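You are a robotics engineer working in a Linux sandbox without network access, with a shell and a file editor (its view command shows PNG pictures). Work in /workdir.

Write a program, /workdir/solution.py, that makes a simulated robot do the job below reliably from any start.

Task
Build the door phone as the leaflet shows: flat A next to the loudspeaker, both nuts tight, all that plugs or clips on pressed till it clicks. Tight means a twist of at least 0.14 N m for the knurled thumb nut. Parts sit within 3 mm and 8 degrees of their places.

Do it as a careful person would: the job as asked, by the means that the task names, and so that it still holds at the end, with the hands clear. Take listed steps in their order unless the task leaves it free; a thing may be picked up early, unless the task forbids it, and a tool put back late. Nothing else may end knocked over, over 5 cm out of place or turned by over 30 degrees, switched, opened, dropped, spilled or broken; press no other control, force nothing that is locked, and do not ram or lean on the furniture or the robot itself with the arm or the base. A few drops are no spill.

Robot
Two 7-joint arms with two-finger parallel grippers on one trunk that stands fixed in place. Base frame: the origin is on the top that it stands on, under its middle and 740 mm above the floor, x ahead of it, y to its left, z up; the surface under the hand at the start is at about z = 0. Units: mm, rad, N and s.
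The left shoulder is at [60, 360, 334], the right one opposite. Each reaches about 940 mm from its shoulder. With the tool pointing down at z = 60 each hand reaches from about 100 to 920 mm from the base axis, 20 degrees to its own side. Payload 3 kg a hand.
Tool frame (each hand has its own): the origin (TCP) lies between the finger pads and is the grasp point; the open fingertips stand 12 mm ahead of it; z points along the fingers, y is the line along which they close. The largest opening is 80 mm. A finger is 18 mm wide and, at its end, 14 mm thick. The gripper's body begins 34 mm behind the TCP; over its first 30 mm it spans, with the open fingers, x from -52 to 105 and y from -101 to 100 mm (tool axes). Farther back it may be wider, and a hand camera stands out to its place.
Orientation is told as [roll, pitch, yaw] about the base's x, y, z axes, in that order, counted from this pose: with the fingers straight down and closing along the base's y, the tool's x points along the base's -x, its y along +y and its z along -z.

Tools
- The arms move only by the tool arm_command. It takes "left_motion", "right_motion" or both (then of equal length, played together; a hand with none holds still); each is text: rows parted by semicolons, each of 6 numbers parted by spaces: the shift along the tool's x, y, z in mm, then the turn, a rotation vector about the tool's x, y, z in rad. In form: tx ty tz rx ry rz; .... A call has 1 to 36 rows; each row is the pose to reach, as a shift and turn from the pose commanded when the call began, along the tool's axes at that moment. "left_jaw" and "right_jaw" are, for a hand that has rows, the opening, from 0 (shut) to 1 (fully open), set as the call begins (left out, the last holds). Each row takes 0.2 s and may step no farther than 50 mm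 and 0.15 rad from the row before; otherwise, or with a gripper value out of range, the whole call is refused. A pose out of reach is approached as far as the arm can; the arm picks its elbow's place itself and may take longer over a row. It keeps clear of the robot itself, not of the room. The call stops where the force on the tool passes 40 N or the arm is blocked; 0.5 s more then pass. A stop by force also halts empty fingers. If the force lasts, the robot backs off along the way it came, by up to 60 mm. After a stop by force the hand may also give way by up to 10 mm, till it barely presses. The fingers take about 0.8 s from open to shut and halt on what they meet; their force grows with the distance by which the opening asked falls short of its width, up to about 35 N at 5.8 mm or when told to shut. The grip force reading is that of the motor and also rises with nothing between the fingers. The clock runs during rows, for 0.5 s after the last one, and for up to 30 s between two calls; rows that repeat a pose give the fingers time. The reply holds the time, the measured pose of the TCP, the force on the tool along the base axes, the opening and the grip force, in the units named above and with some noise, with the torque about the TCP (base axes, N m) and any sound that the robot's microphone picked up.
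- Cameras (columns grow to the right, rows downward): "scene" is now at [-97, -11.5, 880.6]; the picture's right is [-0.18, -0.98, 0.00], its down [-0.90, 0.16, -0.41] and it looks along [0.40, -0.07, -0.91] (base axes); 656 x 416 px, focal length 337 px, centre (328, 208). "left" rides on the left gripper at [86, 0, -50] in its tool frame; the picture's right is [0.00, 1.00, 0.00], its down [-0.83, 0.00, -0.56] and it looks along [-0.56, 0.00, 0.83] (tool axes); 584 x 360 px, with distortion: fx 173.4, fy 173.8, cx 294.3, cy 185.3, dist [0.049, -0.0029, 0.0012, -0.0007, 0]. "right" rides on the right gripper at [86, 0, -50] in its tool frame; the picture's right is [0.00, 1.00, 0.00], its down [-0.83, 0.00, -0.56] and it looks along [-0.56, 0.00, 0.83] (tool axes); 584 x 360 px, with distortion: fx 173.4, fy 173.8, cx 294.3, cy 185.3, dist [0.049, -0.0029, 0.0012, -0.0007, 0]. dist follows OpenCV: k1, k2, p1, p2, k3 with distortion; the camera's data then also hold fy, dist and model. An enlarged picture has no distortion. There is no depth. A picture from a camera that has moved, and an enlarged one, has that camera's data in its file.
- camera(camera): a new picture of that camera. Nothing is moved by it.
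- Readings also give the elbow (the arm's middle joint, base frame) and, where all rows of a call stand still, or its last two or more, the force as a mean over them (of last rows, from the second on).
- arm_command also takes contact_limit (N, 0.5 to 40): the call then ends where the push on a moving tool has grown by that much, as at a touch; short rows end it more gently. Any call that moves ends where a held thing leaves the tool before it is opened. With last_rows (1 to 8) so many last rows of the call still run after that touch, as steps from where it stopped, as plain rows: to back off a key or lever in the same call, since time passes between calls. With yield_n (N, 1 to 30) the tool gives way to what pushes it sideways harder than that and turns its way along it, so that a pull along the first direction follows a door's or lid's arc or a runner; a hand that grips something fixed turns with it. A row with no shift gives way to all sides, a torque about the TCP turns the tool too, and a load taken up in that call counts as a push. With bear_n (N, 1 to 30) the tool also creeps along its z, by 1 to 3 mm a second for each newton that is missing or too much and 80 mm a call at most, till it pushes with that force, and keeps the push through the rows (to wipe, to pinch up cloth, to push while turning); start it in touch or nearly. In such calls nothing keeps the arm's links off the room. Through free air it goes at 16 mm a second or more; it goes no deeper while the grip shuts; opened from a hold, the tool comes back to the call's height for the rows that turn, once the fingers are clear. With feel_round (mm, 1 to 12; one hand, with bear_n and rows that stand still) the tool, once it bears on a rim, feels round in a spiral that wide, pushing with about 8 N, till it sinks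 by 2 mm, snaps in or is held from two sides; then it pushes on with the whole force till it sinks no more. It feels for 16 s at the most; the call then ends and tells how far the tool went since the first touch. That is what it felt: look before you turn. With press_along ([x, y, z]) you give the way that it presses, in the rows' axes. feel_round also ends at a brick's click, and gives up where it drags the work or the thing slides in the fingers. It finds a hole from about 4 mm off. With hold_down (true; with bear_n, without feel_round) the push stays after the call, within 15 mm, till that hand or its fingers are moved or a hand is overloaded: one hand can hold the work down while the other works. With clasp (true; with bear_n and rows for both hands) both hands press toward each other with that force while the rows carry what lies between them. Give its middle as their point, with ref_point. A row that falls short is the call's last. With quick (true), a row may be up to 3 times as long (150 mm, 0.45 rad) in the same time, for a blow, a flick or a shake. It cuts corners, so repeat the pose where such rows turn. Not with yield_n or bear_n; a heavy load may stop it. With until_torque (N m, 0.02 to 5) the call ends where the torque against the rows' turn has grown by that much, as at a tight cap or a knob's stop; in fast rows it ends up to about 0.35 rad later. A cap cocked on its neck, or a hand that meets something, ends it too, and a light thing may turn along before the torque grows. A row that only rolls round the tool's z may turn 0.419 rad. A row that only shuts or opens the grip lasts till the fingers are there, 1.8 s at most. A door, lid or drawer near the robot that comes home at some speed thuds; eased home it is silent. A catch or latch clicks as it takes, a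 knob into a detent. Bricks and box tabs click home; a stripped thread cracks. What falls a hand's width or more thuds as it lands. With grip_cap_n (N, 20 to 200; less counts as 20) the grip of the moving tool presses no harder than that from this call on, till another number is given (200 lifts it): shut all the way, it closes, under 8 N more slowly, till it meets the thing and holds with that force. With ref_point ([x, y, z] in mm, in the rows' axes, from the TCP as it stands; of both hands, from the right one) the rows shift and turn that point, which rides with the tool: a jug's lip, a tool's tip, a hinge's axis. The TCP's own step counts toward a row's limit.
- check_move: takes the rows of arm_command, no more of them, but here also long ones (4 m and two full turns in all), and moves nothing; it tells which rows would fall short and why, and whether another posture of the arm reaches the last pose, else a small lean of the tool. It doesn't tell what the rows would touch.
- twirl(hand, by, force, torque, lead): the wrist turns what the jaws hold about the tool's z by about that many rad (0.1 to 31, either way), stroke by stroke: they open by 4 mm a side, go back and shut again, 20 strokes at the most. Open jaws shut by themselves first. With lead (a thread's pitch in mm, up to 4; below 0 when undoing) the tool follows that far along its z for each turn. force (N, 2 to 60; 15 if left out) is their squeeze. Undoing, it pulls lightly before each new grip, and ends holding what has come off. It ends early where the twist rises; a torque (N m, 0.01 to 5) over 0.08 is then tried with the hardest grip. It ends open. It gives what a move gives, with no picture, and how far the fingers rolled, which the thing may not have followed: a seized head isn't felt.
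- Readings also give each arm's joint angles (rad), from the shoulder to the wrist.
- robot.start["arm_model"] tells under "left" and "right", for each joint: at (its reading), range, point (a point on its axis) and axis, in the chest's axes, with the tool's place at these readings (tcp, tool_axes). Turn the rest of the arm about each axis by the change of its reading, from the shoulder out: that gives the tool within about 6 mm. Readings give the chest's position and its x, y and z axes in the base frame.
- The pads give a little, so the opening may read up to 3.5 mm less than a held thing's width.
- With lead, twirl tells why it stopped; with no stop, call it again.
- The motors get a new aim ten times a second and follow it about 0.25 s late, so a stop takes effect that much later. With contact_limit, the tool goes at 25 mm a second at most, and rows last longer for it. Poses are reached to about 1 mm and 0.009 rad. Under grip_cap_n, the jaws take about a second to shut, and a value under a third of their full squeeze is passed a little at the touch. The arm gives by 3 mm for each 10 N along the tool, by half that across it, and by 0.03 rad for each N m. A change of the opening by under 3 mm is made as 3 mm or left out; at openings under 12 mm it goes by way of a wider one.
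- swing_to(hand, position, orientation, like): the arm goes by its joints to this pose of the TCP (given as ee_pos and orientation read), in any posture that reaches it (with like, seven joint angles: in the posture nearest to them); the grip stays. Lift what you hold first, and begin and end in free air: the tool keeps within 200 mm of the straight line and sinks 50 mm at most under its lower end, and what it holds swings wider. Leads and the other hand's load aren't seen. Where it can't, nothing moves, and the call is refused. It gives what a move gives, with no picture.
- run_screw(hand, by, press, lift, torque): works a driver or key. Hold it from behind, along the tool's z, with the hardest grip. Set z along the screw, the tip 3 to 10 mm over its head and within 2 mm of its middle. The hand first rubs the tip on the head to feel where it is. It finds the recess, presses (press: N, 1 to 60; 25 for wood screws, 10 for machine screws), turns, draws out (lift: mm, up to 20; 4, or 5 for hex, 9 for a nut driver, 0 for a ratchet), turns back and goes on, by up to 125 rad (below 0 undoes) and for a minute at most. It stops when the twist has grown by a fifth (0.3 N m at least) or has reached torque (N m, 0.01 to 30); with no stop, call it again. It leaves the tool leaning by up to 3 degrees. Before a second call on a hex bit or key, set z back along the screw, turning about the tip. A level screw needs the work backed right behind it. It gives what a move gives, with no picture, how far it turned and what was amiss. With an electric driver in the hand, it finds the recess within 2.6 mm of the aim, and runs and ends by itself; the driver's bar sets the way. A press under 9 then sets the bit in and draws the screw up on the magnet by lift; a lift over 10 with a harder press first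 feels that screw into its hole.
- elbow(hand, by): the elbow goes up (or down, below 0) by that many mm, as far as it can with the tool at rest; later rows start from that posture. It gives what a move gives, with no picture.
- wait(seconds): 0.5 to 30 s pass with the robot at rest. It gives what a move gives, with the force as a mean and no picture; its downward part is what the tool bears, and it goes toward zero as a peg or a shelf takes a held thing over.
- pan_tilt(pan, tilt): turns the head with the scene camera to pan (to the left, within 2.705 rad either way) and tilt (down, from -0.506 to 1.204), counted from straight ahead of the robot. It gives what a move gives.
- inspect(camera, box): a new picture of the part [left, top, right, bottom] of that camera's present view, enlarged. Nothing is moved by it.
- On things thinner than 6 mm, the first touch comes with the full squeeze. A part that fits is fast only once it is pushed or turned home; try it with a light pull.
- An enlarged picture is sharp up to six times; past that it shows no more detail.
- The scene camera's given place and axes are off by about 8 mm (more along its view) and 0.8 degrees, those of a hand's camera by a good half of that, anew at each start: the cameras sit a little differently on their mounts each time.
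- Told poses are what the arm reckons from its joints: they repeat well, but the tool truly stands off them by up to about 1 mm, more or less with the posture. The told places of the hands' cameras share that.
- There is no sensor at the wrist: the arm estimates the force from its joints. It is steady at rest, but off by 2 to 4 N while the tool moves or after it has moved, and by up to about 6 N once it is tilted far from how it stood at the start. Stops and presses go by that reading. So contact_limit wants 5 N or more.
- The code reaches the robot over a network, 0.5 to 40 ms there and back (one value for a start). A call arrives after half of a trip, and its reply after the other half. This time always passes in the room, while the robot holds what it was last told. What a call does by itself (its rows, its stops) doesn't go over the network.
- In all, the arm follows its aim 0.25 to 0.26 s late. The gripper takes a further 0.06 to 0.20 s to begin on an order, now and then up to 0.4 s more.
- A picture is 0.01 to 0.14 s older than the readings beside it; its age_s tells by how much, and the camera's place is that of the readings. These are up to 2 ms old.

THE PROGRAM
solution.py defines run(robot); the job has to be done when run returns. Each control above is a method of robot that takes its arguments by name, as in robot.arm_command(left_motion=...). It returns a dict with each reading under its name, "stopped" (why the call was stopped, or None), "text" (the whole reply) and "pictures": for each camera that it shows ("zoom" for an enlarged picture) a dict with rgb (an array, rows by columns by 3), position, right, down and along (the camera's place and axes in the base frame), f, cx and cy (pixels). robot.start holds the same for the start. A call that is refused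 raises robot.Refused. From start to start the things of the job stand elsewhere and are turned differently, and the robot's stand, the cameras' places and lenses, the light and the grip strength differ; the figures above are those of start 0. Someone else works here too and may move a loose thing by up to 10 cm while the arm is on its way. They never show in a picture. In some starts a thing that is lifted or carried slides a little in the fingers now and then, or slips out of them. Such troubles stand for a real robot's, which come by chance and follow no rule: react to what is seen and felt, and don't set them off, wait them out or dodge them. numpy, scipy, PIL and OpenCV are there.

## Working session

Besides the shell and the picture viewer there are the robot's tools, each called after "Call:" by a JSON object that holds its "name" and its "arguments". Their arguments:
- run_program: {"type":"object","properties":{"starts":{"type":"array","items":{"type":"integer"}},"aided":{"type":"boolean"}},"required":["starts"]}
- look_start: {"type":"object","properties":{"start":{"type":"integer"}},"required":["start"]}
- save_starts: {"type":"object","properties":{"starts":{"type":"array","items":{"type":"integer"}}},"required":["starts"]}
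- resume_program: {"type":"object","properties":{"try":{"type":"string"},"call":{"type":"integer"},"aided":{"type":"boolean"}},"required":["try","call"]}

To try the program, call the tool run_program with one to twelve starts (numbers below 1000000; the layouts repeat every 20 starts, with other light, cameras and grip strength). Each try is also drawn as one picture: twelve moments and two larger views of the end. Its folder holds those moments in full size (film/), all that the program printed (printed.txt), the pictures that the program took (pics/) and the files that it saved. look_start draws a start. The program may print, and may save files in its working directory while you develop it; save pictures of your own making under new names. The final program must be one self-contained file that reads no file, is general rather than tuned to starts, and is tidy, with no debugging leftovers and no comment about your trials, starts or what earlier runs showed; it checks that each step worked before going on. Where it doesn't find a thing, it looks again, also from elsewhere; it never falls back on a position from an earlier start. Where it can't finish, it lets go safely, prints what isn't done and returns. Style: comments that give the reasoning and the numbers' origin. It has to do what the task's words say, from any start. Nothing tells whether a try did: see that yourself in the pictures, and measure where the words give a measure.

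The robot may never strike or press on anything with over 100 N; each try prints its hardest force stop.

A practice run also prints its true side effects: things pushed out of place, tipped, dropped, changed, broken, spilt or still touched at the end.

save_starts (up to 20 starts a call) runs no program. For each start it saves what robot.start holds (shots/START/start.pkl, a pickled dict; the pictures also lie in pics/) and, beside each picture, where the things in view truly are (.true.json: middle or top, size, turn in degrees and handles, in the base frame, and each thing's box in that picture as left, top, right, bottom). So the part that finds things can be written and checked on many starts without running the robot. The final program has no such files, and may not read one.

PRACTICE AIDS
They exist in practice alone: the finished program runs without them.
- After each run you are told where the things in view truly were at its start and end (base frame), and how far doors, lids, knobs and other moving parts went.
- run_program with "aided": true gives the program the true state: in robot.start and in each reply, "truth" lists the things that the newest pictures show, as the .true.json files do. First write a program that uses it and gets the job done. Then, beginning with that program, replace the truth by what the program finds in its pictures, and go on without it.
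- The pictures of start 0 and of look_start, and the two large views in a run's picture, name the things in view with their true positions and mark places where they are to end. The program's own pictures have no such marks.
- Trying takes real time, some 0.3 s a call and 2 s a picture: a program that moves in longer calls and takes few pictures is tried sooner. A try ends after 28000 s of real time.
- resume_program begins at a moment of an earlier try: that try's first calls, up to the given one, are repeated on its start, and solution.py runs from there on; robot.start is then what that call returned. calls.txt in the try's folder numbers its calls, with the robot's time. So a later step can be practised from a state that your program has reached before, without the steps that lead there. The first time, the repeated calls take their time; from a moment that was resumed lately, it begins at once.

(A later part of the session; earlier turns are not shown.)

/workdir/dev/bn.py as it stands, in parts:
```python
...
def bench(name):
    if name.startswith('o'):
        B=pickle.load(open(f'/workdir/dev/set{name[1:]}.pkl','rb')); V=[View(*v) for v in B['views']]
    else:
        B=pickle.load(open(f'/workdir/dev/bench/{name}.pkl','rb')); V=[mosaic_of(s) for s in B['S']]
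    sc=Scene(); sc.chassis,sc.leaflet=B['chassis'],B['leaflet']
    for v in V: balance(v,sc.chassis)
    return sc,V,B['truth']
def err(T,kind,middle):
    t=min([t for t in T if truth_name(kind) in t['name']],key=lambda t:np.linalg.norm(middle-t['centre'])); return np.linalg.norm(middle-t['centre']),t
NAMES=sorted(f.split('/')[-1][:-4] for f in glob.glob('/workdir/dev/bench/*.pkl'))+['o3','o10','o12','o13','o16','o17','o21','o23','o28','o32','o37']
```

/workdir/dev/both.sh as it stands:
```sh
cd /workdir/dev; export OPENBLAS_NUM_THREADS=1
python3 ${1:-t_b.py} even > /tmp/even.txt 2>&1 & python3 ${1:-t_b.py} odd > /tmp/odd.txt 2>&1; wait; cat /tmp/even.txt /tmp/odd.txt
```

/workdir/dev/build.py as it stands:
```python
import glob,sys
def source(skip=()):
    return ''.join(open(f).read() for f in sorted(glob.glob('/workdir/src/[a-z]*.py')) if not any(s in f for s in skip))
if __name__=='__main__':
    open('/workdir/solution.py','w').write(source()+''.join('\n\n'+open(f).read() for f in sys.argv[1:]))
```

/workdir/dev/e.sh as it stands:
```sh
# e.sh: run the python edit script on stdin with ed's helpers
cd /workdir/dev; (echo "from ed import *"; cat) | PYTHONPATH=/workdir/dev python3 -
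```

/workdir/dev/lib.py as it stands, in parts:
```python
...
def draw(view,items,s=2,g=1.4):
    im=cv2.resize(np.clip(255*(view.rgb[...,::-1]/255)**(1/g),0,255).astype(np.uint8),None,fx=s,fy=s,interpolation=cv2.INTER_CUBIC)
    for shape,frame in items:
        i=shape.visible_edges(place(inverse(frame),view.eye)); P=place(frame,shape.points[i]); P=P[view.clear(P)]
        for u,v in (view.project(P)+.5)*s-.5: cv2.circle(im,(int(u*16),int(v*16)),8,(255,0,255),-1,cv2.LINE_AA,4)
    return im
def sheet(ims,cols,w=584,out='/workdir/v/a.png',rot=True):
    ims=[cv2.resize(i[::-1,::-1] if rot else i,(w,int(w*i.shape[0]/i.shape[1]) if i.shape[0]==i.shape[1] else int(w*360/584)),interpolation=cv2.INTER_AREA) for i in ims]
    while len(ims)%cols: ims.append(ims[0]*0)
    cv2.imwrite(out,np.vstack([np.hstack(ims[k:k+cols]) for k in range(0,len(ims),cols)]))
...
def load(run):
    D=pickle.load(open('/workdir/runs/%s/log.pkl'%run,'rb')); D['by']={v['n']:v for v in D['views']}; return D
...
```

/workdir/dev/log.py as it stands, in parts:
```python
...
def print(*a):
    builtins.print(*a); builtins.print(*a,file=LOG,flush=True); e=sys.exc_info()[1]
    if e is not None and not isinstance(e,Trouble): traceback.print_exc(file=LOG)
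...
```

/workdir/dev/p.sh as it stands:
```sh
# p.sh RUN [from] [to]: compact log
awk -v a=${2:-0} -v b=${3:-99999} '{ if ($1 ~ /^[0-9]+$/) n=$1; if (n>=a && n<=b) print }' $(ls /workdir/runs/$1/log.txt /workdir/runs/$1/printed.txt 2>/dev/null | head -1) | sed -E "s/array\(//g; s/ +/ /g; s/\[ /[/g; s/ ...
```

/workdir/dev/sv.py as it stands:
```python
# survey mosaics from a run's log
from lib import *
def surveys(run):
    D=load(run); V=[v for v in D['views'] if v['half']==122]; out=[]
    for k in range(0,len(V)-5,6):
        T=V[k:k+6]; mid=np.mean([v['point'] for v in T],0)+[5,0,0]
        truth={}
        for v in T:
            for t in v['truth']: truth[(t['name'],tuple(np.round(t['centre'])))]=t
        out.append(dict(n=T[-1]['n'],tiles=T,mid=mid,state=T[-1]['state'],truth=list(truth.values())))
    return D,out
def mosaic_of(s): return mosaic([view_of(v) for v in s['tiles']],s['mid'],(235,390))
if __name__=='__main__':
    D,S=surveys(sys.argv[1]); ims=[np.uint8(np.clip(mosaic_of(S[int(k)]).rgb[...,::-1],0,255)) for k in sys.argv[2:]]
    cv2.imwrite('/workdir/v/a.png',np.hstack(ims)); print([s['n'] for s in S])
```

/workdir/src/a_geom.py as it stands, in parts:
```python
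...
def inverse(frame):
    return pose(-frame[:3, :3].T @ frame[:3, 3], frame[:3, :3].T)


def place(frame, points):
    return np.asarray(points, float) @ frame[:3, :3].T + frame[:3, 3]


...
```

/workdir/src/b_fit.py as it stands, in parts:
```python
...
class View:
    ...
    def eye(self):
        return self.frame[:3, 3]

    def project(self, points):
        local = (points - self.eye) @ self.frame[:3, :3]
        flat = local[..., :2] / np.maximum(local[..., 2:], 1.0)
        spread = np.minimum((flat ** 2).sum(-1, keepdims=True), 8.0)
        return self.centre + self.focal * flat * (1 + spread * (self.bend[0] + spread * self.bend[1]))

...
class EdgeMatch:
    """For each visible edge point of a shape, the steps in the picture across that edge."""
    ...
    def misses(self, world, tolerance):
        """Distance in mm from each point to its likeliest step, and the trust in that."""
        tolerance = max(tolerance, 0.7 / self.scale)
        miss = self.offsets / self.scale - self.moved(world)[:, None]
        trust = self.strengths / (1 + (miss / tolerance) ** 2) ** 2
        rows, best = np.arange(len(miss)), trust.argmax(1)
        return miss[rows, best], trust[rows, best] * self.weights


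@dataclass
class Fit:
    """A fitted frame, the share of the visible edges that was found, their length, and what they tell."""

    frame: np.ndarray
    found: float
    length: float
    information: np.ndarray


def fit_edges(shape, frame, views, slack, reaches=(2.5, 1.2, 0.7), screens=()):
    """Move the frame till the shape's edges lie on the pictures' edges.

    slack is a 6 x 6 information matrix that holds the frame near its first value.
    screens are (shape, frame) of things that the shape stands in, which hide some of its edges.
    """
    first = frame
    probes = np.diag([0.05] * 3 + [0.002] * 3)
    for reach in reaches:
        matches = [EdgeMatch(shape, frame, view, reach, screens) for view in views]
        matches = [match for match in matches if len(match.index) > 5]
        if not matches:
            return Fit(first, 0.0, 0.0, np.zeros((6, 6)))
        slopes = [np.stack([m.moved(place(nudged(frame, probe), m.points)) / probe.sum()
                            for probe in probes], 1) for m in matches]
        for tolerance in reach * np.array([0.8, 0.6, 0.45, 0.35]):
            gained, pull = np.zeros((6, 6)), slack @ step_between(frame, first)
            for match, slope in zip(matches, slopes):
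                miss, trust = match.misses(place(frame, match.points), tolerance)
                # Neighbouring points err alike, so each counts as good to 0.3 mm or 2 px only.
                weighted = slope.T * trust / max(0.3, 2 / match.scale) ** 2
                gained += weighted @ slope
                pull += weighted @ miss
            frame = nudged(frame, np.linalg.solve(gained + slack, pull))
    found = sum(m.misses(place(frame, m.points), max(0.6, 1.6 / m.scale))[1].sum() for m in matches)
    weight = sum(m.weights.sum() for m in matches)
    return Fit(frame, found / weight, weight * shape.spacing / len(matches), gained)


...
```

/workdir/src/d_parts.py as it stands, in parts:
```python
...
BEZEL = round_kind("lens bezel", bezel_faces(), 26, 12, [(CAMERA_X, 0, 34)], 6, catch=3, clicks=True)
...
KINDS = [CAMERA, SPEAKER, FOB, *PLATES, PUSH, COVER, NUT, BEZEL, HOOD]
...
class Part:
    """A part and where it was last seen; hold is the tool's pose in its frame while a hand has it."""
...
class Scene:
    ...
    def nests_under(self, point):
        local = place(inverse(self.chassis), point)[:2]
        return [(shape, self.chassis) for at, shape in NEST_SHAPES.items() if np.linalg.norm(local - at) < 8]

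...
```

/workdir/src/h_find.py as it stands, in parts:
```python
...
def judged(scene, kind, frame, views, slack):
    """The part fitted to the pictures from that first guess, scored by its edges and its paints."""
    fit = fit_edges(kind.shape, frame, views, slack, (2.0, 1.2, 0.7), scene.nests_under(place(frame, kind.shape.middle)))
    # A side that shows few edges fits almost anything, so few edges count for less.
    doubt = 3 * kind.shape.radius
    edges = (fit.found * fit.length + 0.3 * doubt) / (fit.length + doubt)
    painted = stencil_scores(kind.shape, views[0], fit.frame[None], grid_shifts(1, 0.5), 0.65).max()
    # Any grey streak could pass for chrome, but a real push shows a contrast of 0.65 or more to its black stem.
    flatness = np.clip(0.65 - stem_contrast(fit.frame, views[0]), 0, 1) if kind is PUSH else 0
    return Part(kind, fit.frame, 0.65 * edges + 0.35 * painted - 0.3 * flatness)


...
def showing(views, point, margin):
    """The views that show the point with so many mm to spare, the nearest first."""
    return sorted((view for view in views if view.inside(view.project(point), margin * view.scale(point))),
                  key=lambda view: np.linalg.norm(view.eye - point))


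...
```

```bash
cd /workdir; sed -n '/^def camera_faces/,/^def push_faces/p;/^def bezel_faces/,/^def hood/p' src/c_shapes.py; W=200 bash dev/p.sh 037_start44 540 584; echo; W=200 bash dev/p.sh 037_start53 566 606
```

```text
def camera_faces():
    return (solid(rect, (20, 20), 0, 5, "dark") + solid(rect, (30, 30), 5, 17, "green")
            + sweep(ring(13.9, 17), "dark", ring(13.9, 28.3), "dark", ring(12.5, 29), "dark", ring(8, 29.2), "glass")
            + [(rect(18, 4, 17 + DECAL, (0, -12)), "white")])


def speaker_faces():
    return sweep("steel", ring(36, 0), "steel", ring(36, 15), "steel", ring(31, 15), "dark", ring(10, 15), "grey")


def fob_faces():
    # From afar the coil's three turns blur into one band.
    coil = sweep(ring(24.3, 19 + DECAL, (0, 3)), UNKNOWN, ring(13.8, 19 + DECAL, (0, 3)))
    return (solid(rect, (18, 26), 0, 5, "dark") + solid(rect, (28, 40), 5, 19, "blue") + coil
            + [(rect(18, 4, 19 + DECAL, (0, -16)), "white")])


def plate_faces(colour):
    return solid(rect, (11, 23), 0, 7, colour) + solid(rect, (14, 26), 7, 25, colour)


def push_faces():
def bezel_faces():
    return sweep("black", ring(15, 0), "dark", ring(26, 0), "dark", ring(26, 11), "dark", ring(24, 12), "dark",
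                 ring(18, 12), "glass")


def hood_faces():
 542 1063 look r True True 0.73 [293.4 -474.1 5.8] moved 1.5 err[1.4 -0.1 -0.2] tilt 0/0
 544 1066 look r False True 0.75 [293. -474.1 5.5] moved 0.5 err[1. -0.1 -0.5] tilt 0/0
 547 1071 gripped r w24.9/26 open +12.0 lean 29/30 [-0.36 0 18.62]
 550 1074 hold 0.83 change [-0.23 0.79 -0.23 -0.01 0 0] err[1.5 -0.4 -1.1] tilt 0/0
 550 1074 == seat_part lens bezel (1765s)
 555 1080 hold 0.81 change [0.14 -0.47 0.26 0 0 0] err[0.9 1. -1.2] tilt 0/1
 556 1080 chassis [340.5 -69.18 7.51] change [0.64 0.65 -0.39] 0.74/756
 559 1085 hold 0.83 change [3.23 -0.06 -1.59 0.01 0.08 0] err[-1.2 -2. -2.7] tilt 4/0
 559 1085 chassis [341.41 -67.02 8.07] change [-2.16 0.91 0.57] 0.72/465
 562 1088 > arm_c r [345.2 26.7 66.] F [-2.4 -2.3 0.7] TOUCH
 568 1096 pressed 33.0 F [-3.6 -7.8 33.3] left 2.0
 569 1098 inserted True [0.15 0.8 1.9] miss [-0.2 0.7] [0.2 -0.6] [0.3 0.5] [0.3 0.3]
 571 1101 == press_home (1841s)
 576 1109 > arm_c r [341.6 23.4 68.1] F [-2.8 -0.2 2.2] TOUCH
 579 1113 > arm_c r [341.9 23.5 66.5] F [-3.9 -3.1 15.5] heard: snap
 579 1113 pressed 33.0 F [-0.6 -1.8 15.8] left 0.3
 582 1115 chassis [341.05 -69.05 7.3] change [2.02 -0.36 -0.77] 0.88/396
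 582 1115 SITS True 0.68 [0.11 0.61 1.61] err[0.9 -0.2 0] tilt 1/0
 582 1115 == take rain hood (1869s)

 567 1108 look l False True 0.78 [360.6 -385.9 6.6] moved 0.5 err[0.6 -0.9 0.6] tilt 0/0
 570 1113 gripped l w25.0/26 open +12.0 lean 14/14 [-0.02 0 17.53]
 573 1116 hold 0.86 change [-0.46 -0.68 0.39 0 0 0] err[0.8 -1.3 0.8] tilt 0/0
 573 1116 == seat_part lens bezel (1828s)
 577 1122 hold 0.74 change [0.75 1.1 0.48 0 0 0] err[0.3 0.8 1.7] tilt 0/0
 578 1122 chassis [291.76 29.89 7.94] change [0.19 0.41 -0.08] 0.93/391
 581 1126 hold 0.70 change [0.47 -0.02 -0.08 0 0 0] err[0.2 0.5 1.3] tilt 0/0
 581 1126 chassis [292.52 29.05 6.84] change [0.84 0.75 -1.1] 0.86/236
 583 1129 > arm_c l [291.1 120 65.7] F [-0.7 2.4 0.1] TOUCH
 587 1134 pressed 12.0 F [-4. 2.8 10.8] left 4.4
 589 1142 > arm_c l [289.1 119.9 61.6] F [1. 3.9 3.1] the left tool went since the first touch: [-1.8, -0.4, 0.0] / it sank and bears again, or is held from two sides; the commanded pose is now the me
 589 1142 inserted False [-1.86 -0.01 4.41] miss [0.1 -0.6] [-0.5 0] [0.2 0.3] [0.1 0.1]
 591 1143 hold 0.69 change [-0.37 -0.15 -0.14 0 0 0] err[0.1 0.2 0.9] tilt 0/2
lens bezel: the lens bezel didn't go in
 591 1143 == seat_part lens bezel (1900s)
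 593 1144 hold 0.71 change [-0.01 -0.05 0.01 0 0 0] err[0.3 -0.1 0.5] tilt 0/2
 594 1144 chassis [291.22 29.03 7.91] change [0.02 -1.28 1.08] 0.92/385
 597 1147 hold 0.68 change [0.03 0.01 0.13 0 0 0] err[0 0.3 0.5] tilt 0/2
 597 1147 chassis [291.48 28.48 7.72] change [0.55 0.26 -0.2] 0.92/264
 600 1151 > arm_c l [289.9 120.3 61.7] F [0.1 1. 1.3] TOUCH
 602 1153 > arm_c l [289.7 120.5 60.1] F [-6.2 7.4 16.1] heard: snap
 602 1153 pressed 33.0 F [-4.8 7.7 16.5] left 2.4
 603 1155 inserted True [-0.84 1.03 2.44] miss [0.2 0.3] [-0.3 -0.7] [-0.1 0.3] [-0.7 0.8]
 606 1157 chassis [291.2 29.25 8.26] change [-0.76 -0.28 0.55] 0.95/232
 606 1157 SITS True 0.72 [-0.33 -0.18 1.45] err[1. 0.6 0.8] tilt 0/0
 606 1157 == take rain hood (1934s)
```

```bash
cd /workdir/dev; time bash both.sh 2>&1 | cut -c1-200 | tail -50
```

```text
0 15s loud 0.77(t9/0) | false cove 0.56 cove 0.54
2 12s  | false cove 0.55 cove 0.51
44 23s push 0.52 hood 0.50 | false cove 0.55 cove 0.55
49 21s push 0.51 push 0.50 hood 0.41 | false cove 0.55 cove 0.55
50 16s modu 0.55(d7) A 0.60(d4) push 0.48 push 0.40 beze 0.59(d356)(t70/0) | false beze 0.59 beze 0.59
52 25s beze 0.71(d4) | false cove 0.54 cove 0.53
54 22s loud 0.79(t8/0) push 0.51 hood 0.41(d10)(t10/0) | false cove 0.56 cove 0.55
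56 22s hood 0.47 | false cove 0.56 cove 0.55
58 22s push 0.47 | false cove 0.56 cove 0.54
66 14s push 0.49 push 0.46(d5) beze 0.61(d392)(t70/0) | false beze 0.61 beze 0.61
7 23s push 0.50 | false cove 0.56 cove 0.55
o3 25s nut 0.62(t26/0) | false cove 0.50 cove 0.49
o12 23s push 0.51 beze 0.72(d5) | false beze 0.53 cove 0.52
o16 22s hood 0.50 | false cove 0.53 cove 0.53
o21 18s hood 0.43(d11) | false cove 0.56 cove 0.56
o28 20s hood 0.47 | false cove 0.55 cove 0.55
o37 12s  | false cove 0.56 cove 0.55
MB 375
1 26s loud 0.80(t8/0) | false cove 0.56 cove 0.56
43 15s read 0.59(d5) push 0.48 | false cove 0.56 cove 0.55
46 16s loud 0.78(t10/0) push 0.51 push 0.50 | false beze 0.58 beze 0.58
5 13s loud 0.81(t8/0) | false cove 0.56 cove 0.55
51 22s push 0.51 push 0.51 push 0.41 | false cove 0.55 cove 0.53
53 13s modu 0.65(d5) | false cove 0.56 cove 0.55
55 13s loud 0.81(t8/0) push 0.56(t89/81) | false cove 0.55 cove 0.55
57 14s  | false cove 0.55 cove 0.54
59 21s  | false cove 0.55 cove 0.55
69 24s push 0.51 push 0.50 push 0.44 hood 0.39(d6) | false cove 0.54 cove 0.53
8 21s loud 0.80(t8/0) B 0.56(d9)(t20/90) | false cove 0.56 cove 0.53
o10 25s modu 0.59(d7) push 0.41 | false cove 0.51 cove 0.51
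o13 23s  | false cove 0.48 cove 0.43
o17 13s push 0.52 | false cove 0.49 cove 0.46
o23 13s read 0.62(d6) push 0.50 | false cove 0.56 cove 0.54
o32 15s push 0.48 push 0.48 beze 0.69(d5) | false cove 0.55 cove 0.53
MB 353
real	5m54.649s
user	10m49.054s
sys	0m2.962s
```

```bash
cd /workdir/dev; cat t_b.py; cat bn.py | head -30; cat t9.py
```

```text
# t_b.py NAMES|even|odd : run the finder, print what is amiss, keep all hypotheses
import bn,resource
from bn import *
import lib
names=NAMES[0::2] if sys.argv[1]=='even' else NAMES[1::2] if sys.argv[1]=='odd' else sys.argv[1:]
_s=lib.sightings_of; H=[]
def so(*a):
    r=_s(*a); H.extend(r); return r
lib.sightings_of=so
for name in names:
    sc,V,T=bench(name); t0=time.time(); H.clear()
    F=lib.search(sc,V,[k for k in KINDS for _ in k.seats],place(sc.chassis,[0,23,0]),(200,540),[],least=FAINT); o=[]
    for k in KINDS:
        for p in F:
            if p.kind is k:
                d,t=err(T,k,p.middle); tilt=np.degrees(np.arccos(np.clip(p.frame[2,2],-1,1)))
                if d>4 or abs(tilt-t['tilt'])>8 or p.score<.52: o.append('%s %.2f'%(k.name.split()[-1][:4],p.score)+('(d%.0f)'%d if d>4 else '')+('(t%d/%d)'%(tilt,t['tilt']) if abs(tilt-t['tilt'])>8 else ''))
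        if sum(p.kind is k for p in F)<len(k.seats): o.append('MISSING-'+k.name.split()[-1])
    false=sorted([(round(float(p.score),2),p.kind.name.split()[-1][:4]) for p in H if err(T,p.kind,p.middle)[0]>15],reverse=True)[:2]
    print(name,'%.0fs'%(time.time()-t0),' '.join(o),'| false',*['%s %.2f'%(n,s) for s,n in false],flush=True)
    pickle.dump([(KINDS.index(p.kind),p.frame,p.score,any(p is q for q in F)) for p in H],open(f'/workdir/dev/bench/{name}.hyp','wb'))
print('MB',resource.getrusage(0).ru_maxrss//1024)
from sv import *
def truth_name(k): return {'name plate A':'red','name plate B':'yellow','name plate C':'teal'}.get(k.name,k.name)
def bench(name):
    if name.startswith('o'):
        B=pickle.load(open(f'/workdir/dev/set{name[1:]}.pkl','rb')); V=[View(*v) for v in B['views']]
    else:
        B=pickle.load(open(f'/workdir/dev/bench/{name}.pkl','rb')); V=[mosaic_of(s) for s in B['S']]
    sc=Scene(); sc.chassis,sc.leaflet=B['chassis'],B['leaflet']
    for v in V: balance(v,sc.chassis)
    return sc,V,B['truth']
def err(T,kind,middle):
    t=min([t for t in T if truth_name(kind) in t['name']],key=lambda t:np.linalg.norm(middle-t['centre'])); return np.linalg.norm(middle-t['centre']),t
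NAMES=sorted(f.split('/')[-1][:-4] for f in glob.glob('/workdir/dev/bench/*.pkl'))+['o3','o10','o12','o13','o16','o17','o21','o23','o28','o32','o37']
# K="PUSH .." t9.py even|odd|names : search for one kind, the kinds before it being known; true and false scores, features
import bn,resource,os
from bn import *
import lib
names=NAMES[0::2] if sys.argv[1]=='even' else NAMES[1::2] if sys.argv[1]=='odd' else sys.argv[1].split(',')
_s=lib.sightings_of; H=[]
def feats(kind,f,v):
    shape=kind.shape; m=place(f,shape.middle); fit=fit_edges(shape,f,[v],leeway(f,np.eye(3),[.1]*3,[.001]*3),(0.7,))
    line=((v.eye-m)@f[:3,:3]@SIGHT_LINES.T).argmax(); marks,tang,paints=stencil(shape,line); maps,sh=v.cues(m,.65)
    P=place(f,marks); px=v.project(P); al=v.project(P[:64]+tang@f[:3,:3].T)-px[:64]; ways=np.round(np.arctan2(-al[:,0],al[:,1])/np.pi*8).astype(int)%8
    c=np.clip(np.round((px+.5)*sh-.5).astype(int)+MARGIN,0,np.array(maps.shape[:0:-1])-1); x=maps[np.r_[ways,paints],c[:,1],c[:,0]]/255
    doubt=3*shape.radius; F=x[64:112]; pp=paints[:48]
    return [(fit.found*fit.length+.3*doubt)/(fit.length+doubt)]+[g.mean() for g in np.split(x,[64,112])+[np.zeros(1)]]+[min(F[pp==q].mean() for q in set(pp))]
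def so(scene,kind,views,*a):
    r=_s(scene,kind,views,*a); H.extend(r)
    for p in r:
        v=(showing(views,p.middle,-20) or views)[0]; p.feats=feats(kind,p.frame,v)
        p.crop=np.uint8(np.clip(cv2.getRectSubPix(v.rgb,(int(kind.shape.radius*3.4+24),)*2,tuple(map(float,v.project(p.middle)))),0,255))
    return r
lib.sightings_of=so
order=(*PLATES,FOB,SPEAKER,CAMERA,COVER,BEZEL,NUT,HOOD,PUSH); R=[]
for name in names:
    sc,V,T=bench(name); old=pickle.load(open(f'bench/{name}.hyp','rb')); o=[]
    for kind in [globals()[k] for k in os.environ['K'].split()]:
        known=[Part(KINDS[h[0]],h[1],h[2]) for h in old if h[3] and order.index(KINDS[h[0]])<order.index(kind) and err(T,KINDS[h[0]],place(h[1],KINDS[h[0]].shape.middle))[0]<8]
        H.clear(); lib.search(sc,V,[kind]*len(kind.seats),place(sc.chassis,[0,23,0]),(200,540),known)
        true=[]
        for t in [t for t in T if truth_name(kind) in t['name']]:
            p=max([p for p in H if np.linalg.norm(p.middle-t['centre'])<15],key=lambda p:p.score,default=None)
            d=p and np.linalg.norm(p.middle-t['centre'])
            true.append('NONE' if p is None else '%.2f'%p.score+'T'*int(t['centre'][2]<12 and kind is PUSH)+('(d%d)'%d if d>4 else '')+'L'*(8<t['tilt']<82))
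            if p: R.append((name,kind.name,1,p.score,p.feats,p.crop))
        Fs=[p for p in H if err(T,kind,p.middle)[0]>=15+kind.shape.radius/2]; R+=[(name,kind.name,0,p.score,p.feats,p.crop) for p in Fs]
        f=max(Fs,key=lambda p:p.score,default=None)
        o.append('%s %s'%(kind.name.split()[-1][:4],' '.join(sorted(true)))+(' | %.2f@%d,%d'%(f.score,*place(inverse(sc.chassis),f.middle)[:2]) if f and f.score>.3 else ''))
    print(name,' ;; '.join(o),flush=True)
pickle.dump(R,open(f'/tmp/feat_{sys.argv[1]}.pkl','wb'))
```

```bash
cd /workdir/dev; export OPENBLAS_NUM_THREADS=1; cat > t20.py <<'E'
from bn import *
ims=[]
for name in ('50','66','46'):
    sc,V,T=bench(name); H=[Part(KINDS[h[0]],h[1],h[2]) for h in pickle.load(open(f'bench/{name}.hyp','rb')) if KINDS[h[0]] is BEZEL]
    H.sort(key=lambda p:-p.score); print(name,[('%.2f'%p.score,place(inverse(sc.chassis),p.middle).round().tolist(),int(err(T,BEZEL,p.middle)[0])) for p in H[:8]])
    for p in (max([p for p in H if err(T,BEZEL,p.middle)[0]>20],key=lambda p:p.score),min(H,key=lambda p:err(T,BEZEL,p.middle)[0])):
        v=showing(V,p.middle,0)[0]; im=draw(v,[(BEZEL.shape,p.frame)],3); c=(v.project(p.middle)*3).astype(int); ims.append(cv2.resize(im[max(c[1]-150,0):,max(c[0]-150,0):][:300,:300],(400,400)))
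sheet(ims,3,400)
E
python3 t20.py; sed -n '1,52p' ../src/b_fit.py; sed -n '/^def paint_maps/,/^class Edge/p' ../src/b_fit.py
```

```text
50 [('0.59', [-19.0, 182.0, 15.0], 355), ('0.59', [-122.0, 183.0, 15.0], 456), ('0.58', [-49.0, 182.0, 15.0], 385), ('0.56', [323.0, 82.0, 6.0], 0), ('0.56', [323.0, 82.0, 6.0], 0), ('0.56', [323.0, 82.0, 6.0], 0), ('0.53', [-103.0, 182.0, 15.0], 437), ('0.45', [-318.0, 114.0, 14.0], 641)]
66 [('0.61', [-23.0, 181.0, 15.0], 392), ('0.61', [-105.0, 181.0, 15.0], 465), ('0.60', [321.0, -7.0, 6.0], 0), ('0.60', [321.0, -7.0, 6.0], 0), ('0.60', [-125.0, 181.0, 15.0], 483), ('0.59', [321.0, -7.0, 6.0], 0), ('0.59', [321.0, -7.0, 6.0], 0), ('0.53', [-95.0, 182.0, 14.0], 455)]
46 [('0.60', [321.0, -7.0, 6.0], 0), ('0.60', [321.0, -7.0, 6.0], 0), ('0.59', [321.0, -7.0, 6.0], 0), ('0.58', [-33.0, 182.0, 15.0], 400), ('0.58', [-22.0, 182.0, 15.0], 391), ('0.53', [94.0, 182.0, 15.0], 295), ('0.48', [-348.0, 116.0, 14.0], 679), ('0.39', [321.0, -7.0, 6.0], 0)]


# ---------------------------------------------------------------------------
# Pictures, and fitting a shape's edges to them
# ---------------------------------------------------------------------------


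# Each paint's RGB at a middling exposure, and how dim or bright it gets in shade or glare.
PAINTS = {"dark": ((46, 51, 54), 0, 85), "grey": ((86, 84, 86), 55, 140), "steel": ((150, 150, 154), 55, 255),
          "white": ((205, 205, 208), 110, 255), "cream": ((165, 158, 138), 80, 240), "glass": ((46, 57, 92), 30, 130),
          "red": ((181, 68, 64), 35, 210), "yellow": ((206, 170, 50), 45, 210), "teal": ((61, 155, 167), 40, 200),
          "blue": ((72, 94, 160), 35, 180), "green": ((50, 82, 63), 25, 140), "chrome": ((150, 150, 154), 55, 255),
          "black": ((25, 27, 28), 0, 55)}
BOARD_GREEN = 69, 93, 86
UNKNOWN = "unknown"  # the paint of holes and mirroring faces, which show whatever is there
EDGE_WAYS = 8
PAINT_MAP = {name: EDGE_WAYS + number for number, name in enumerate(PAINTS)}  # the maps of edges come first
MARGIN = 100  # blank pixels round the maps, for stencils that reach beyond the picture


def chroma(rgb):
    """Colour ratios that stay the same in light and shade."""
    levels = np.log(np.asarray(rgb, np.float32) + 15)
    return levels[..., 0] - levels[..., 1], levels[..., 2] - levels[..., 1]


def likeness(rgb, paint):
    """From 0 to 1: how well each pixel passes for that paint."""
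    typical, dimmest, brightest = PAINTS[paint]
    (a, b), (want_a, want_b) = chroma(rgb), chroma(typical)
    size = np.hypot(want_a, want_b)
    # Glare and deep shade wash a colour out, to about half of its strength.
    strength = np.clip((a * want_a + b * want_b) / max(size ** 2, 1e-4), 0.55, 1.35)
    miss = ((a - strength * want_a) ** 2 + (b - strength * want_b) ** 2) / (0.1 + 0.08 * size) ** 2
    level = rgb.mean(-1)
    return np.exp(-0.5 * (miss + ((level - np.clip(level, dimmest, brightest)) / 12) ** 2))


def off_board(rgb):
    """From 0 to 1: how far each pixel's colour is from the board's, which keeps to within 0.05 in light and shade."""
    (a, b), (want_a, want_b) = chroma(rgb), chroma(BOARD_GREEN)
    return 1 - np.exp(-0.5 * ((a - want_a) ** 2 + (b - want_b) ** 2) / 0.06 ** 2)


def gleam(rgb):
    """From 0 to 1: is it brighter or darker here than all round? That tells round chrome from the grey table."""
    level = np.uint8(np.clip(rgb.mean(-1), 0, 255))
    # The window is 40 mm wide or more, so that a bell push fills less than half of it.
    contrast = np.abs(np.log((level + np.float32(30)) / (cv2.medianBlur(level, 61) + np.float32(30))))
    return np.clip((cv2.dilate(contrast, np.ones((3, 3))) - 0.04) / 0.1, 0, 1)
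```

View /workdir/v/a.png

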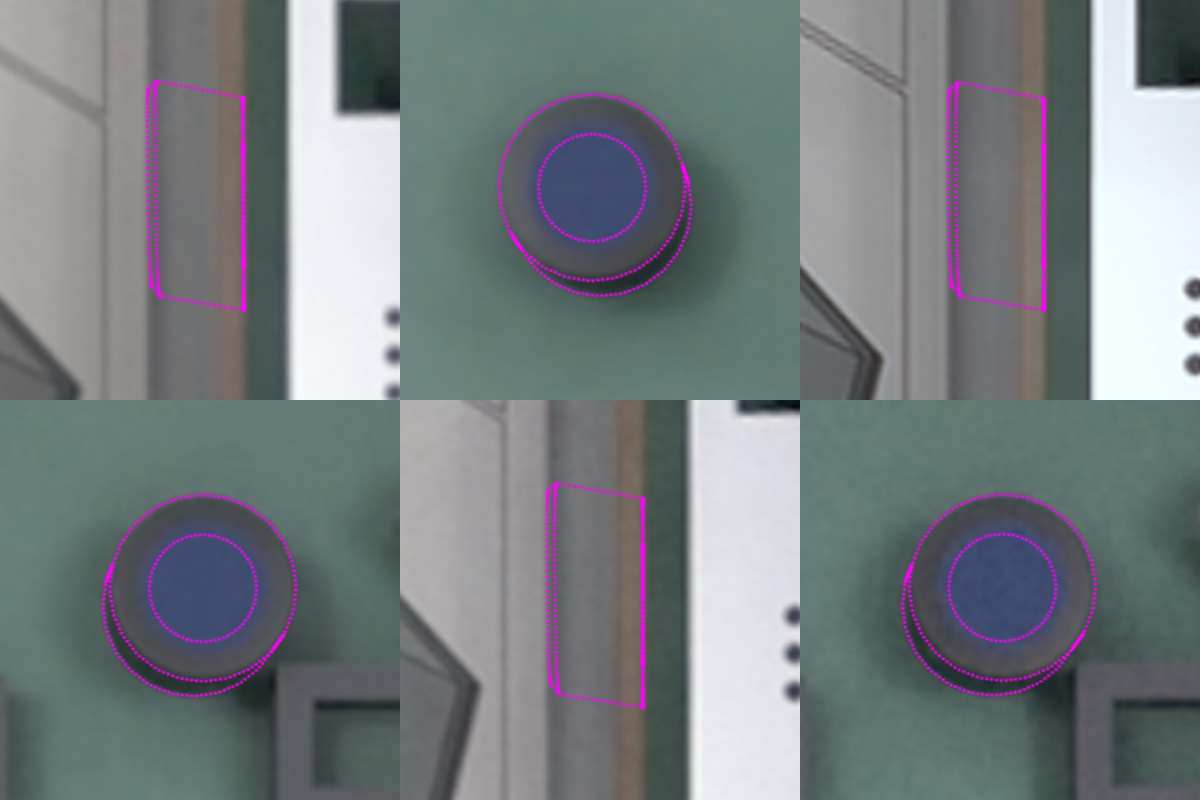

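```bash
cd /workdir/dev; export OPENBLAS_NUM_THREADS=1; cat > t21.py <<'E'
from bn import *
import scipy.linalg
names=NAMES[0::2] if sys.argv[1]=='even' else NAMES[1::2]; O=[]
for name in names:
    sc,V,T=bench(name)
    for h in pickle.load(open(f'bench/{name}.hyp','rb')):
        p=Part(KINDS[h[0]],h[1],h[2]); v=(showing(V,p.middle,-20) or V)[0]
        m=EdgeMatch(p.kind.shape,p.frame,v,.7,sc.nests_under(p.middle))
        if len(m.index)<6: continue
        t=m.misses(place(p.frame,m.points),max(.6,1.6/m.scale))[1]
        w=scipy.linalg.eigh((m.across.T*t)@m.across,(m.across.T*m.weights)@m.across+1e-6*np.eye(2),eigvals_only=True)[0]
        O.append((name,h[0],h[2],h[3],err(T,p.kind,p.middle)[0],t.sum()/m.weights.sum(),w,place(inverse(sc.chassis),p.middle).round()))
pickle.dump(O,open('/tmp/iso_%s.pkl'%sys.argv[1],'wb'))
E
bash both.sh t21.py; cat > t22.py <<'E'
from lib import *
O=pickle.load(open('/tmp/iso_even.pkl','rb'))+pickle.load(open('/tmp/iso_odd.pkl','rb'))
for k,kind in enumerate(KINDS):
    X=[o for o in O if o[1]==k]; T=[o for o in X if o[3] and o[4]<15]; F=[o for o in X if o[4]>15+kind.shape.radius/2]
    print(kind.name,'true weakest',np.sort([o[6] for o in T])[:4],'ratio',np.sort([o[6]/o[5] for o in T])[:4],'score',np.sort([o[2] for o in T])[:3])
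    print('    false',' '.join('%.2f/%.2f/%.2f'%(o[2],o[5],o[6]) for o in sorted(F,key=lambda o:-o[2])[:9]))
    for a,b in ((.6,.6),):
        s=lambda o:o[2]-a*max(b*o[5]-o[6],0)
        print('    after',np.sort([s(o) for o in T])[:3],np.sort([s(o) for o in F])[::-1][:6])
E
python3 t22.py
```

```text
camera module true weakest [0.58 0.59 0.6  0.62] ratio [0.89 0.93 0.93 0.93] score [0.55 0.55 0.58]
    false 0.36/0.53/0.45 0.34/0.42/0.40 0.33/0.45/0.43 0.31/0.44/0.43 0.30/0.34/0.32 0.29/0.41/0.38 0.28/0.38/0.35 0.27/0.38/0.31 0.27/0.37/0.32
    after [0.55 0.55 0.58] [0.36 0.34 0.33 0.31 0.3  0.29]
loudspeaker true weakest [0.75 0.78 0.79 0.81] ratio [0.93 0.94 0.94 0.94] score [0.73 0.74 0.75]
    false 0.32/0.33/0.25 0.32/0.31/0.23 0.31/0.31/0.24 0.31/0.31/0.24 0.31/0.31/0.23 0.31/0.31/0.24 0.31/0.31/0.24 0.31/0.31/0.24 0.31/0.31/0.24
    after [0.73 0.74 0.75] [0.32 0.32 0.31 0.31 0.31 0.31]
fob reader true weakest [0.62 0.65 0.67 0.69] ratio [0.87 0.92 0.93 0.93] score [0.59 0.62 0.65]
    false 0.42/0.52/0.02 0.39/0.45/0.00 0.35/0.53/0.07 0.34/0.37/0.22 0.33/0.45/0.40 0.31/0.34/0.30 0.31/0.31/0.28 0.31/0.33/0.27 0.31/0.33/0.30
    after [0.59 0.62 0.65] [0.34 0.33 0.31 0.31 0.31 0.31]
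name plate A true weakest [0.56 0.6  0.62 0.66] ratio [0.76 0.77 0.85 0.86] score [0.6  0.63 0.63]
    false 0.46/0.60/0.48 0.44/0.59/0.53 0.42/0.53/0.50 0.42/0.62/0.53 0.41/0.49/0.46 0.39/0.57/0.53 0.39/0.49/0.43 0.39/0.58/0.56 0.39/0.54/0.50
    after [0.6  0.63 0.63] [0.46 0.44 0.42 0.42 0.41 0.39]
name plate B true weakest [0.5  0.57 0.64 0.65] ratio [0.74 0.82 0.86 0.89] score [0.56 0.58 0.61]
    false 0.47/0.71/0.51 0.42/0.61/0.56 0.41/0.65/0.55
    after [0.56 0.58 0.61] [0.47 0.42 0.41]
name plate C true weakest [0.63 0.63 0.66 0.71] ratio [0.85 0.85 0.87 0.87] score [0.62 0.62 0.63]
    false 0.40/0.62/0.47 0.36/0.70/0.59 0.31/0.60/0.52
    after [0.62 0.62 0.63] [0.4  0.36 0.31]
bell push true weakest [0.2  0.24 0.26 0.3 ] ratio [0.53 0.53 0.56 0.64] score [0.4  0.41 0.41]
    false 0.39/0.42/0.35 0.38/0.33/0.23 0.35/0.38/0.30 0.35/0.35/0.24 0.35/0.31/0.19 0.34/0.30/0.18 0.34/0.32/0.12 0.33/0.26/0.22 0.33/0.32/0.22
    after [0.4  0.41 0.41] [0.39 0.38 0.35 0.35 0.35 0.34]
cover true weakest [0.03 0.04 0.18 0.18] ratio [0.18 0.18 0.31 0.43] score [0.55 0.55 0.56]
    false 0.25/0.14/0.04 0.25/0.23/0.00 0.24/0.04/0.03 0.24/0.02/0.00 0.24/0.04/0.03 0.23/0.04/0.03 0.23/0.03/0.03 0.23/0.04/0.02 0.23/0.03/0.01
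    after [0.55 0.55 0.56] [0.24 0.24 0.24 0.23 0.23 0.23]
thumb nut true weakest [0.52 0.58 0.59 0.64] ratio [0.8  0.84 0.85 0.87] score [0.57 0.6  0.6 ]
    false 0.48/0.55/0.46 0.47/0.53/0.44 0.47/0.70/0.66 0.47/0.66/0.49 0.47/0.54/0.44 0.47/0.65/0.47 0.46/0.59/0.38 0.46/0.64/0.50 0.46/0.56/0.37
    after [0.57 0.6  0.6 ] [0.48 0.47 0.47 0.47 0.47 0.47]
lens bezel true weakest [0.59 0.64 0.67 0.68] ratio [0.91 0.92 0.92 0.93] score [0.6  0.62 0.63]
    false 0.61/0.76/0.01 0.61/0.75/0.01 0.60/0.75/0.01 0.59/0.76/0.01 0.59/0.77/0.03 0.58/0.75/0.01 0.58/0.76/0.01 0.58/0.76/0.01 0.53/0.69/0.28
    after [0.6  0.62 0.63] [0.51 0.48 0.48 0.47 0.46 0.45]
rain hood true weakest [0.28 0.28 0.31 0.34] ratio [0.59 0.61 0.62 0.74] score [0.39 0.41 0.41]
    false 0.35/0.41/0.14 0.35/0.34/0.19 0.35/0.32/0.08 0.34/0.32/0.09 0.34/0.56/0.07 0.34/0.32/0.14 0.34/0.57/0.03 0.33/0.28/0.06 0.32/0.30/0.05
    after [0.39 0.41 0.41] [0.35 0.31 0.3  0.29 0.29 0.29]
```

```bash
cd /workdir; grep -n "Fit(" src/*.py | cut -c1-150; bash dev/e.sh <<'EOF'
sub('src/b_fit.py',
('''        return miss[rows, best], trust[rows, best] * self.weights
''','''        return miss[rows, best], trust[rows, best] * self.weights

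    def weakest_share(self, trust):
        """The share of the edges that was found, for the direction in which it is least."""
        found, wanted = ((self.across.T * weights) @ self.across for weights in (trust, self.weights))
        return np.linalg.eigvals(np.linalg.solve(wanted + 1e-3 * np.eye(2), found)).real.min()
'''),
('''    """A fitted frame, the share of the visible edges that was found, their length, and what they tell."""

    frame: np.ndarray
    found: float
    length: float
    information: np.ndarray
''','''    """A fitted frame, and what the edges tell of it."""

    frame: np.ndarray
    information: np.ndarray
    length: float = 0.0  # of the visible edges
    found: float = 0.0  # the share of them that the picture has
    weakest: float = 0.0  # that share in the worst direction
'''),
('return Fit(first, 0.0, 0.0, np.zeros((6, 6)))','return Fit(first, np.zeros((6, 6)))'),
('''    found = sum(m.misses(place(frame, m.points), max(0.6, 1.6 / m.scale))[1].sum() for m in matches)
    weight = sum(m.weights.sum() for m in matches)
    return Fit(frame, found / weight, weight * shape.spacing / len(matches), gained)
''','''    trusts = [m.misses(place(frame, m.points), max(0.6, 1.6 / m.scale))[1] for m in matches]
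    weight = sum(m.weights.sum() for m in matches)
    return Fit(frame, gained, weight * shape.spacing / len(matches), sum(map(np.sum, trusts)) / weight,
               matches[0].weakest_share(trusts[0]))
'''))
sub('src/h_find.py',
('''    # A side that shows few edges fits almost anything, so few edges count for less.
    doubt = 3 * kind.shape.radius
    edges = (fit.found * fit.length + 0.3 * doubt) / (fit.length + doubt)
''','''    # A stripe has a part's sides but not its ends. A real part has half of its share or more in every direction.
    found = min(fit.found, 0.1 + 1.6 * fit.weakest)
    # A side that shows few edges fits almost anything, so few edges count for less.
    doubt = 3 * kind.shape.radius
    edges = (found * fit.length + 0.3 * doubt) / (fit.length + doubt)
'''))
EOF
grep -n "fit_edges(" src/*.py | grep -v "\[view\]" | cut -c1-170; cd dev;  bash both.sh 2>&1 | cut -c1-200 | tail -50
```

```text
src/b_fit.py:253:            return Fit(first, 0.0, 0.0, np.zeros((6, 6)))
src/b_fit.py:267:    return Fit(frame, found / weight, weight * shape.spacing / len(matches), gained)
src/b_fit.py:247:def fit_edges(shape, frame, views, slack, reaches=(2.5, 1.2, 0.7), screens=()):
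src/h_find.py:59:    fit = fit_edges(kind.shape, frame, views, slack, (2.0, 1.2, 0.7), scene.nests_under(place(frame, kind.shape.middle)))
0 15s loud 0.77(t9/0) | false cove 0.56 cove 0.54
2 12s  | false cove 0.55 cove 0.49
44 22s push 0.52 hood 0.50 | false cove 0.55 cove 0.55
49 22s push 0.51 push 0.50 hood 0.41 | false cove 0.55 cove 0.55
50 14s modu 0.55(d7) A 0.60(d4) push 0.48 push 0.40 | false cove 0.55 cove 0.53
52 23s beze 0.71(d4) | false cove 0.54 cove 0.53
54 22s loud 0.79(t8/0) push 0.51 hood 0.41(d10)(t10/0) | false cove 0.56 cove 0.55
56 23s hood 0.47 | false cove 0.56 cove 0.55
58 23s push 0.47 | false cove 0.56 cove 0.54
66 14s push 0.49 push 0.46(d5) | false cove 0.55 cove 0.55
7 22s push 0.50 | false cove 0.56 cove 0.55
o3 25s nut 0.62(t26/0) | false cove 0.50 cove 0.49
o12 24s push 0.51 beze 0.72(d5) | false cove 0.52 cove 0.52
o16 22s hood 0.50 | false cove 0.53 cove 0.53
o21 18s hood 0.43(d11) | false cove 0.56 cove 0.56
o28 20s hood 0.47 | false cove 0.55 cove 0.55
o37 12s  | false cove 0.56 cove 0.55
MB 355
1 26s loud 0.80(t8/0) | false cove 0.56 cove 0.56
43 15s read 0.59(d5) push 0.48 | false cove 0.56 cove 0.55
46 15s loud 0.78(t10/0) push 0.51 push 0.50 | false cove 0.56 cove 0.54
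5 13s loud 0.81(t8/0) | false cove 0.56 cove 0.55
51 19s push 0.51 push 0.51 push 0.41 | false cove 0.55 cove 0.53
53 12s modu 0.65(d5) | false cove 0.56 cove 0.55
55 12s loud 0.81(t8/0) push 0.56(t89/81) | false cove 0.55 cove 0.55
57 14s  | false cove 0.55 cove 0.54
59 21s  | false cove 0.55 cove 0.55
69 24s push 0.51 push 0.50 push 0.44 hood 0.39(d6) | false cove 0.54 cove 0.53
8 20s loud 0.80(t8/0) B 0.56(d9)(t20/90) | false cove 0.56 cove 0.53
o10 23s modu 0.59(d7) push 0.41 | false cove 0.51 cove 0.51
o13 23s  | false cove 0.48 cove 0.43
o17 13s push 0.52 | false cove 0.49 cove 0.46
o23 13s read 0.62(d6) push 0.50 | false cove 0.56 cove 0.54
o32 15s push 0.48 push 0.48 beze 0.69(d5) | false cove 0.55 cove 0.53
MB 356
```

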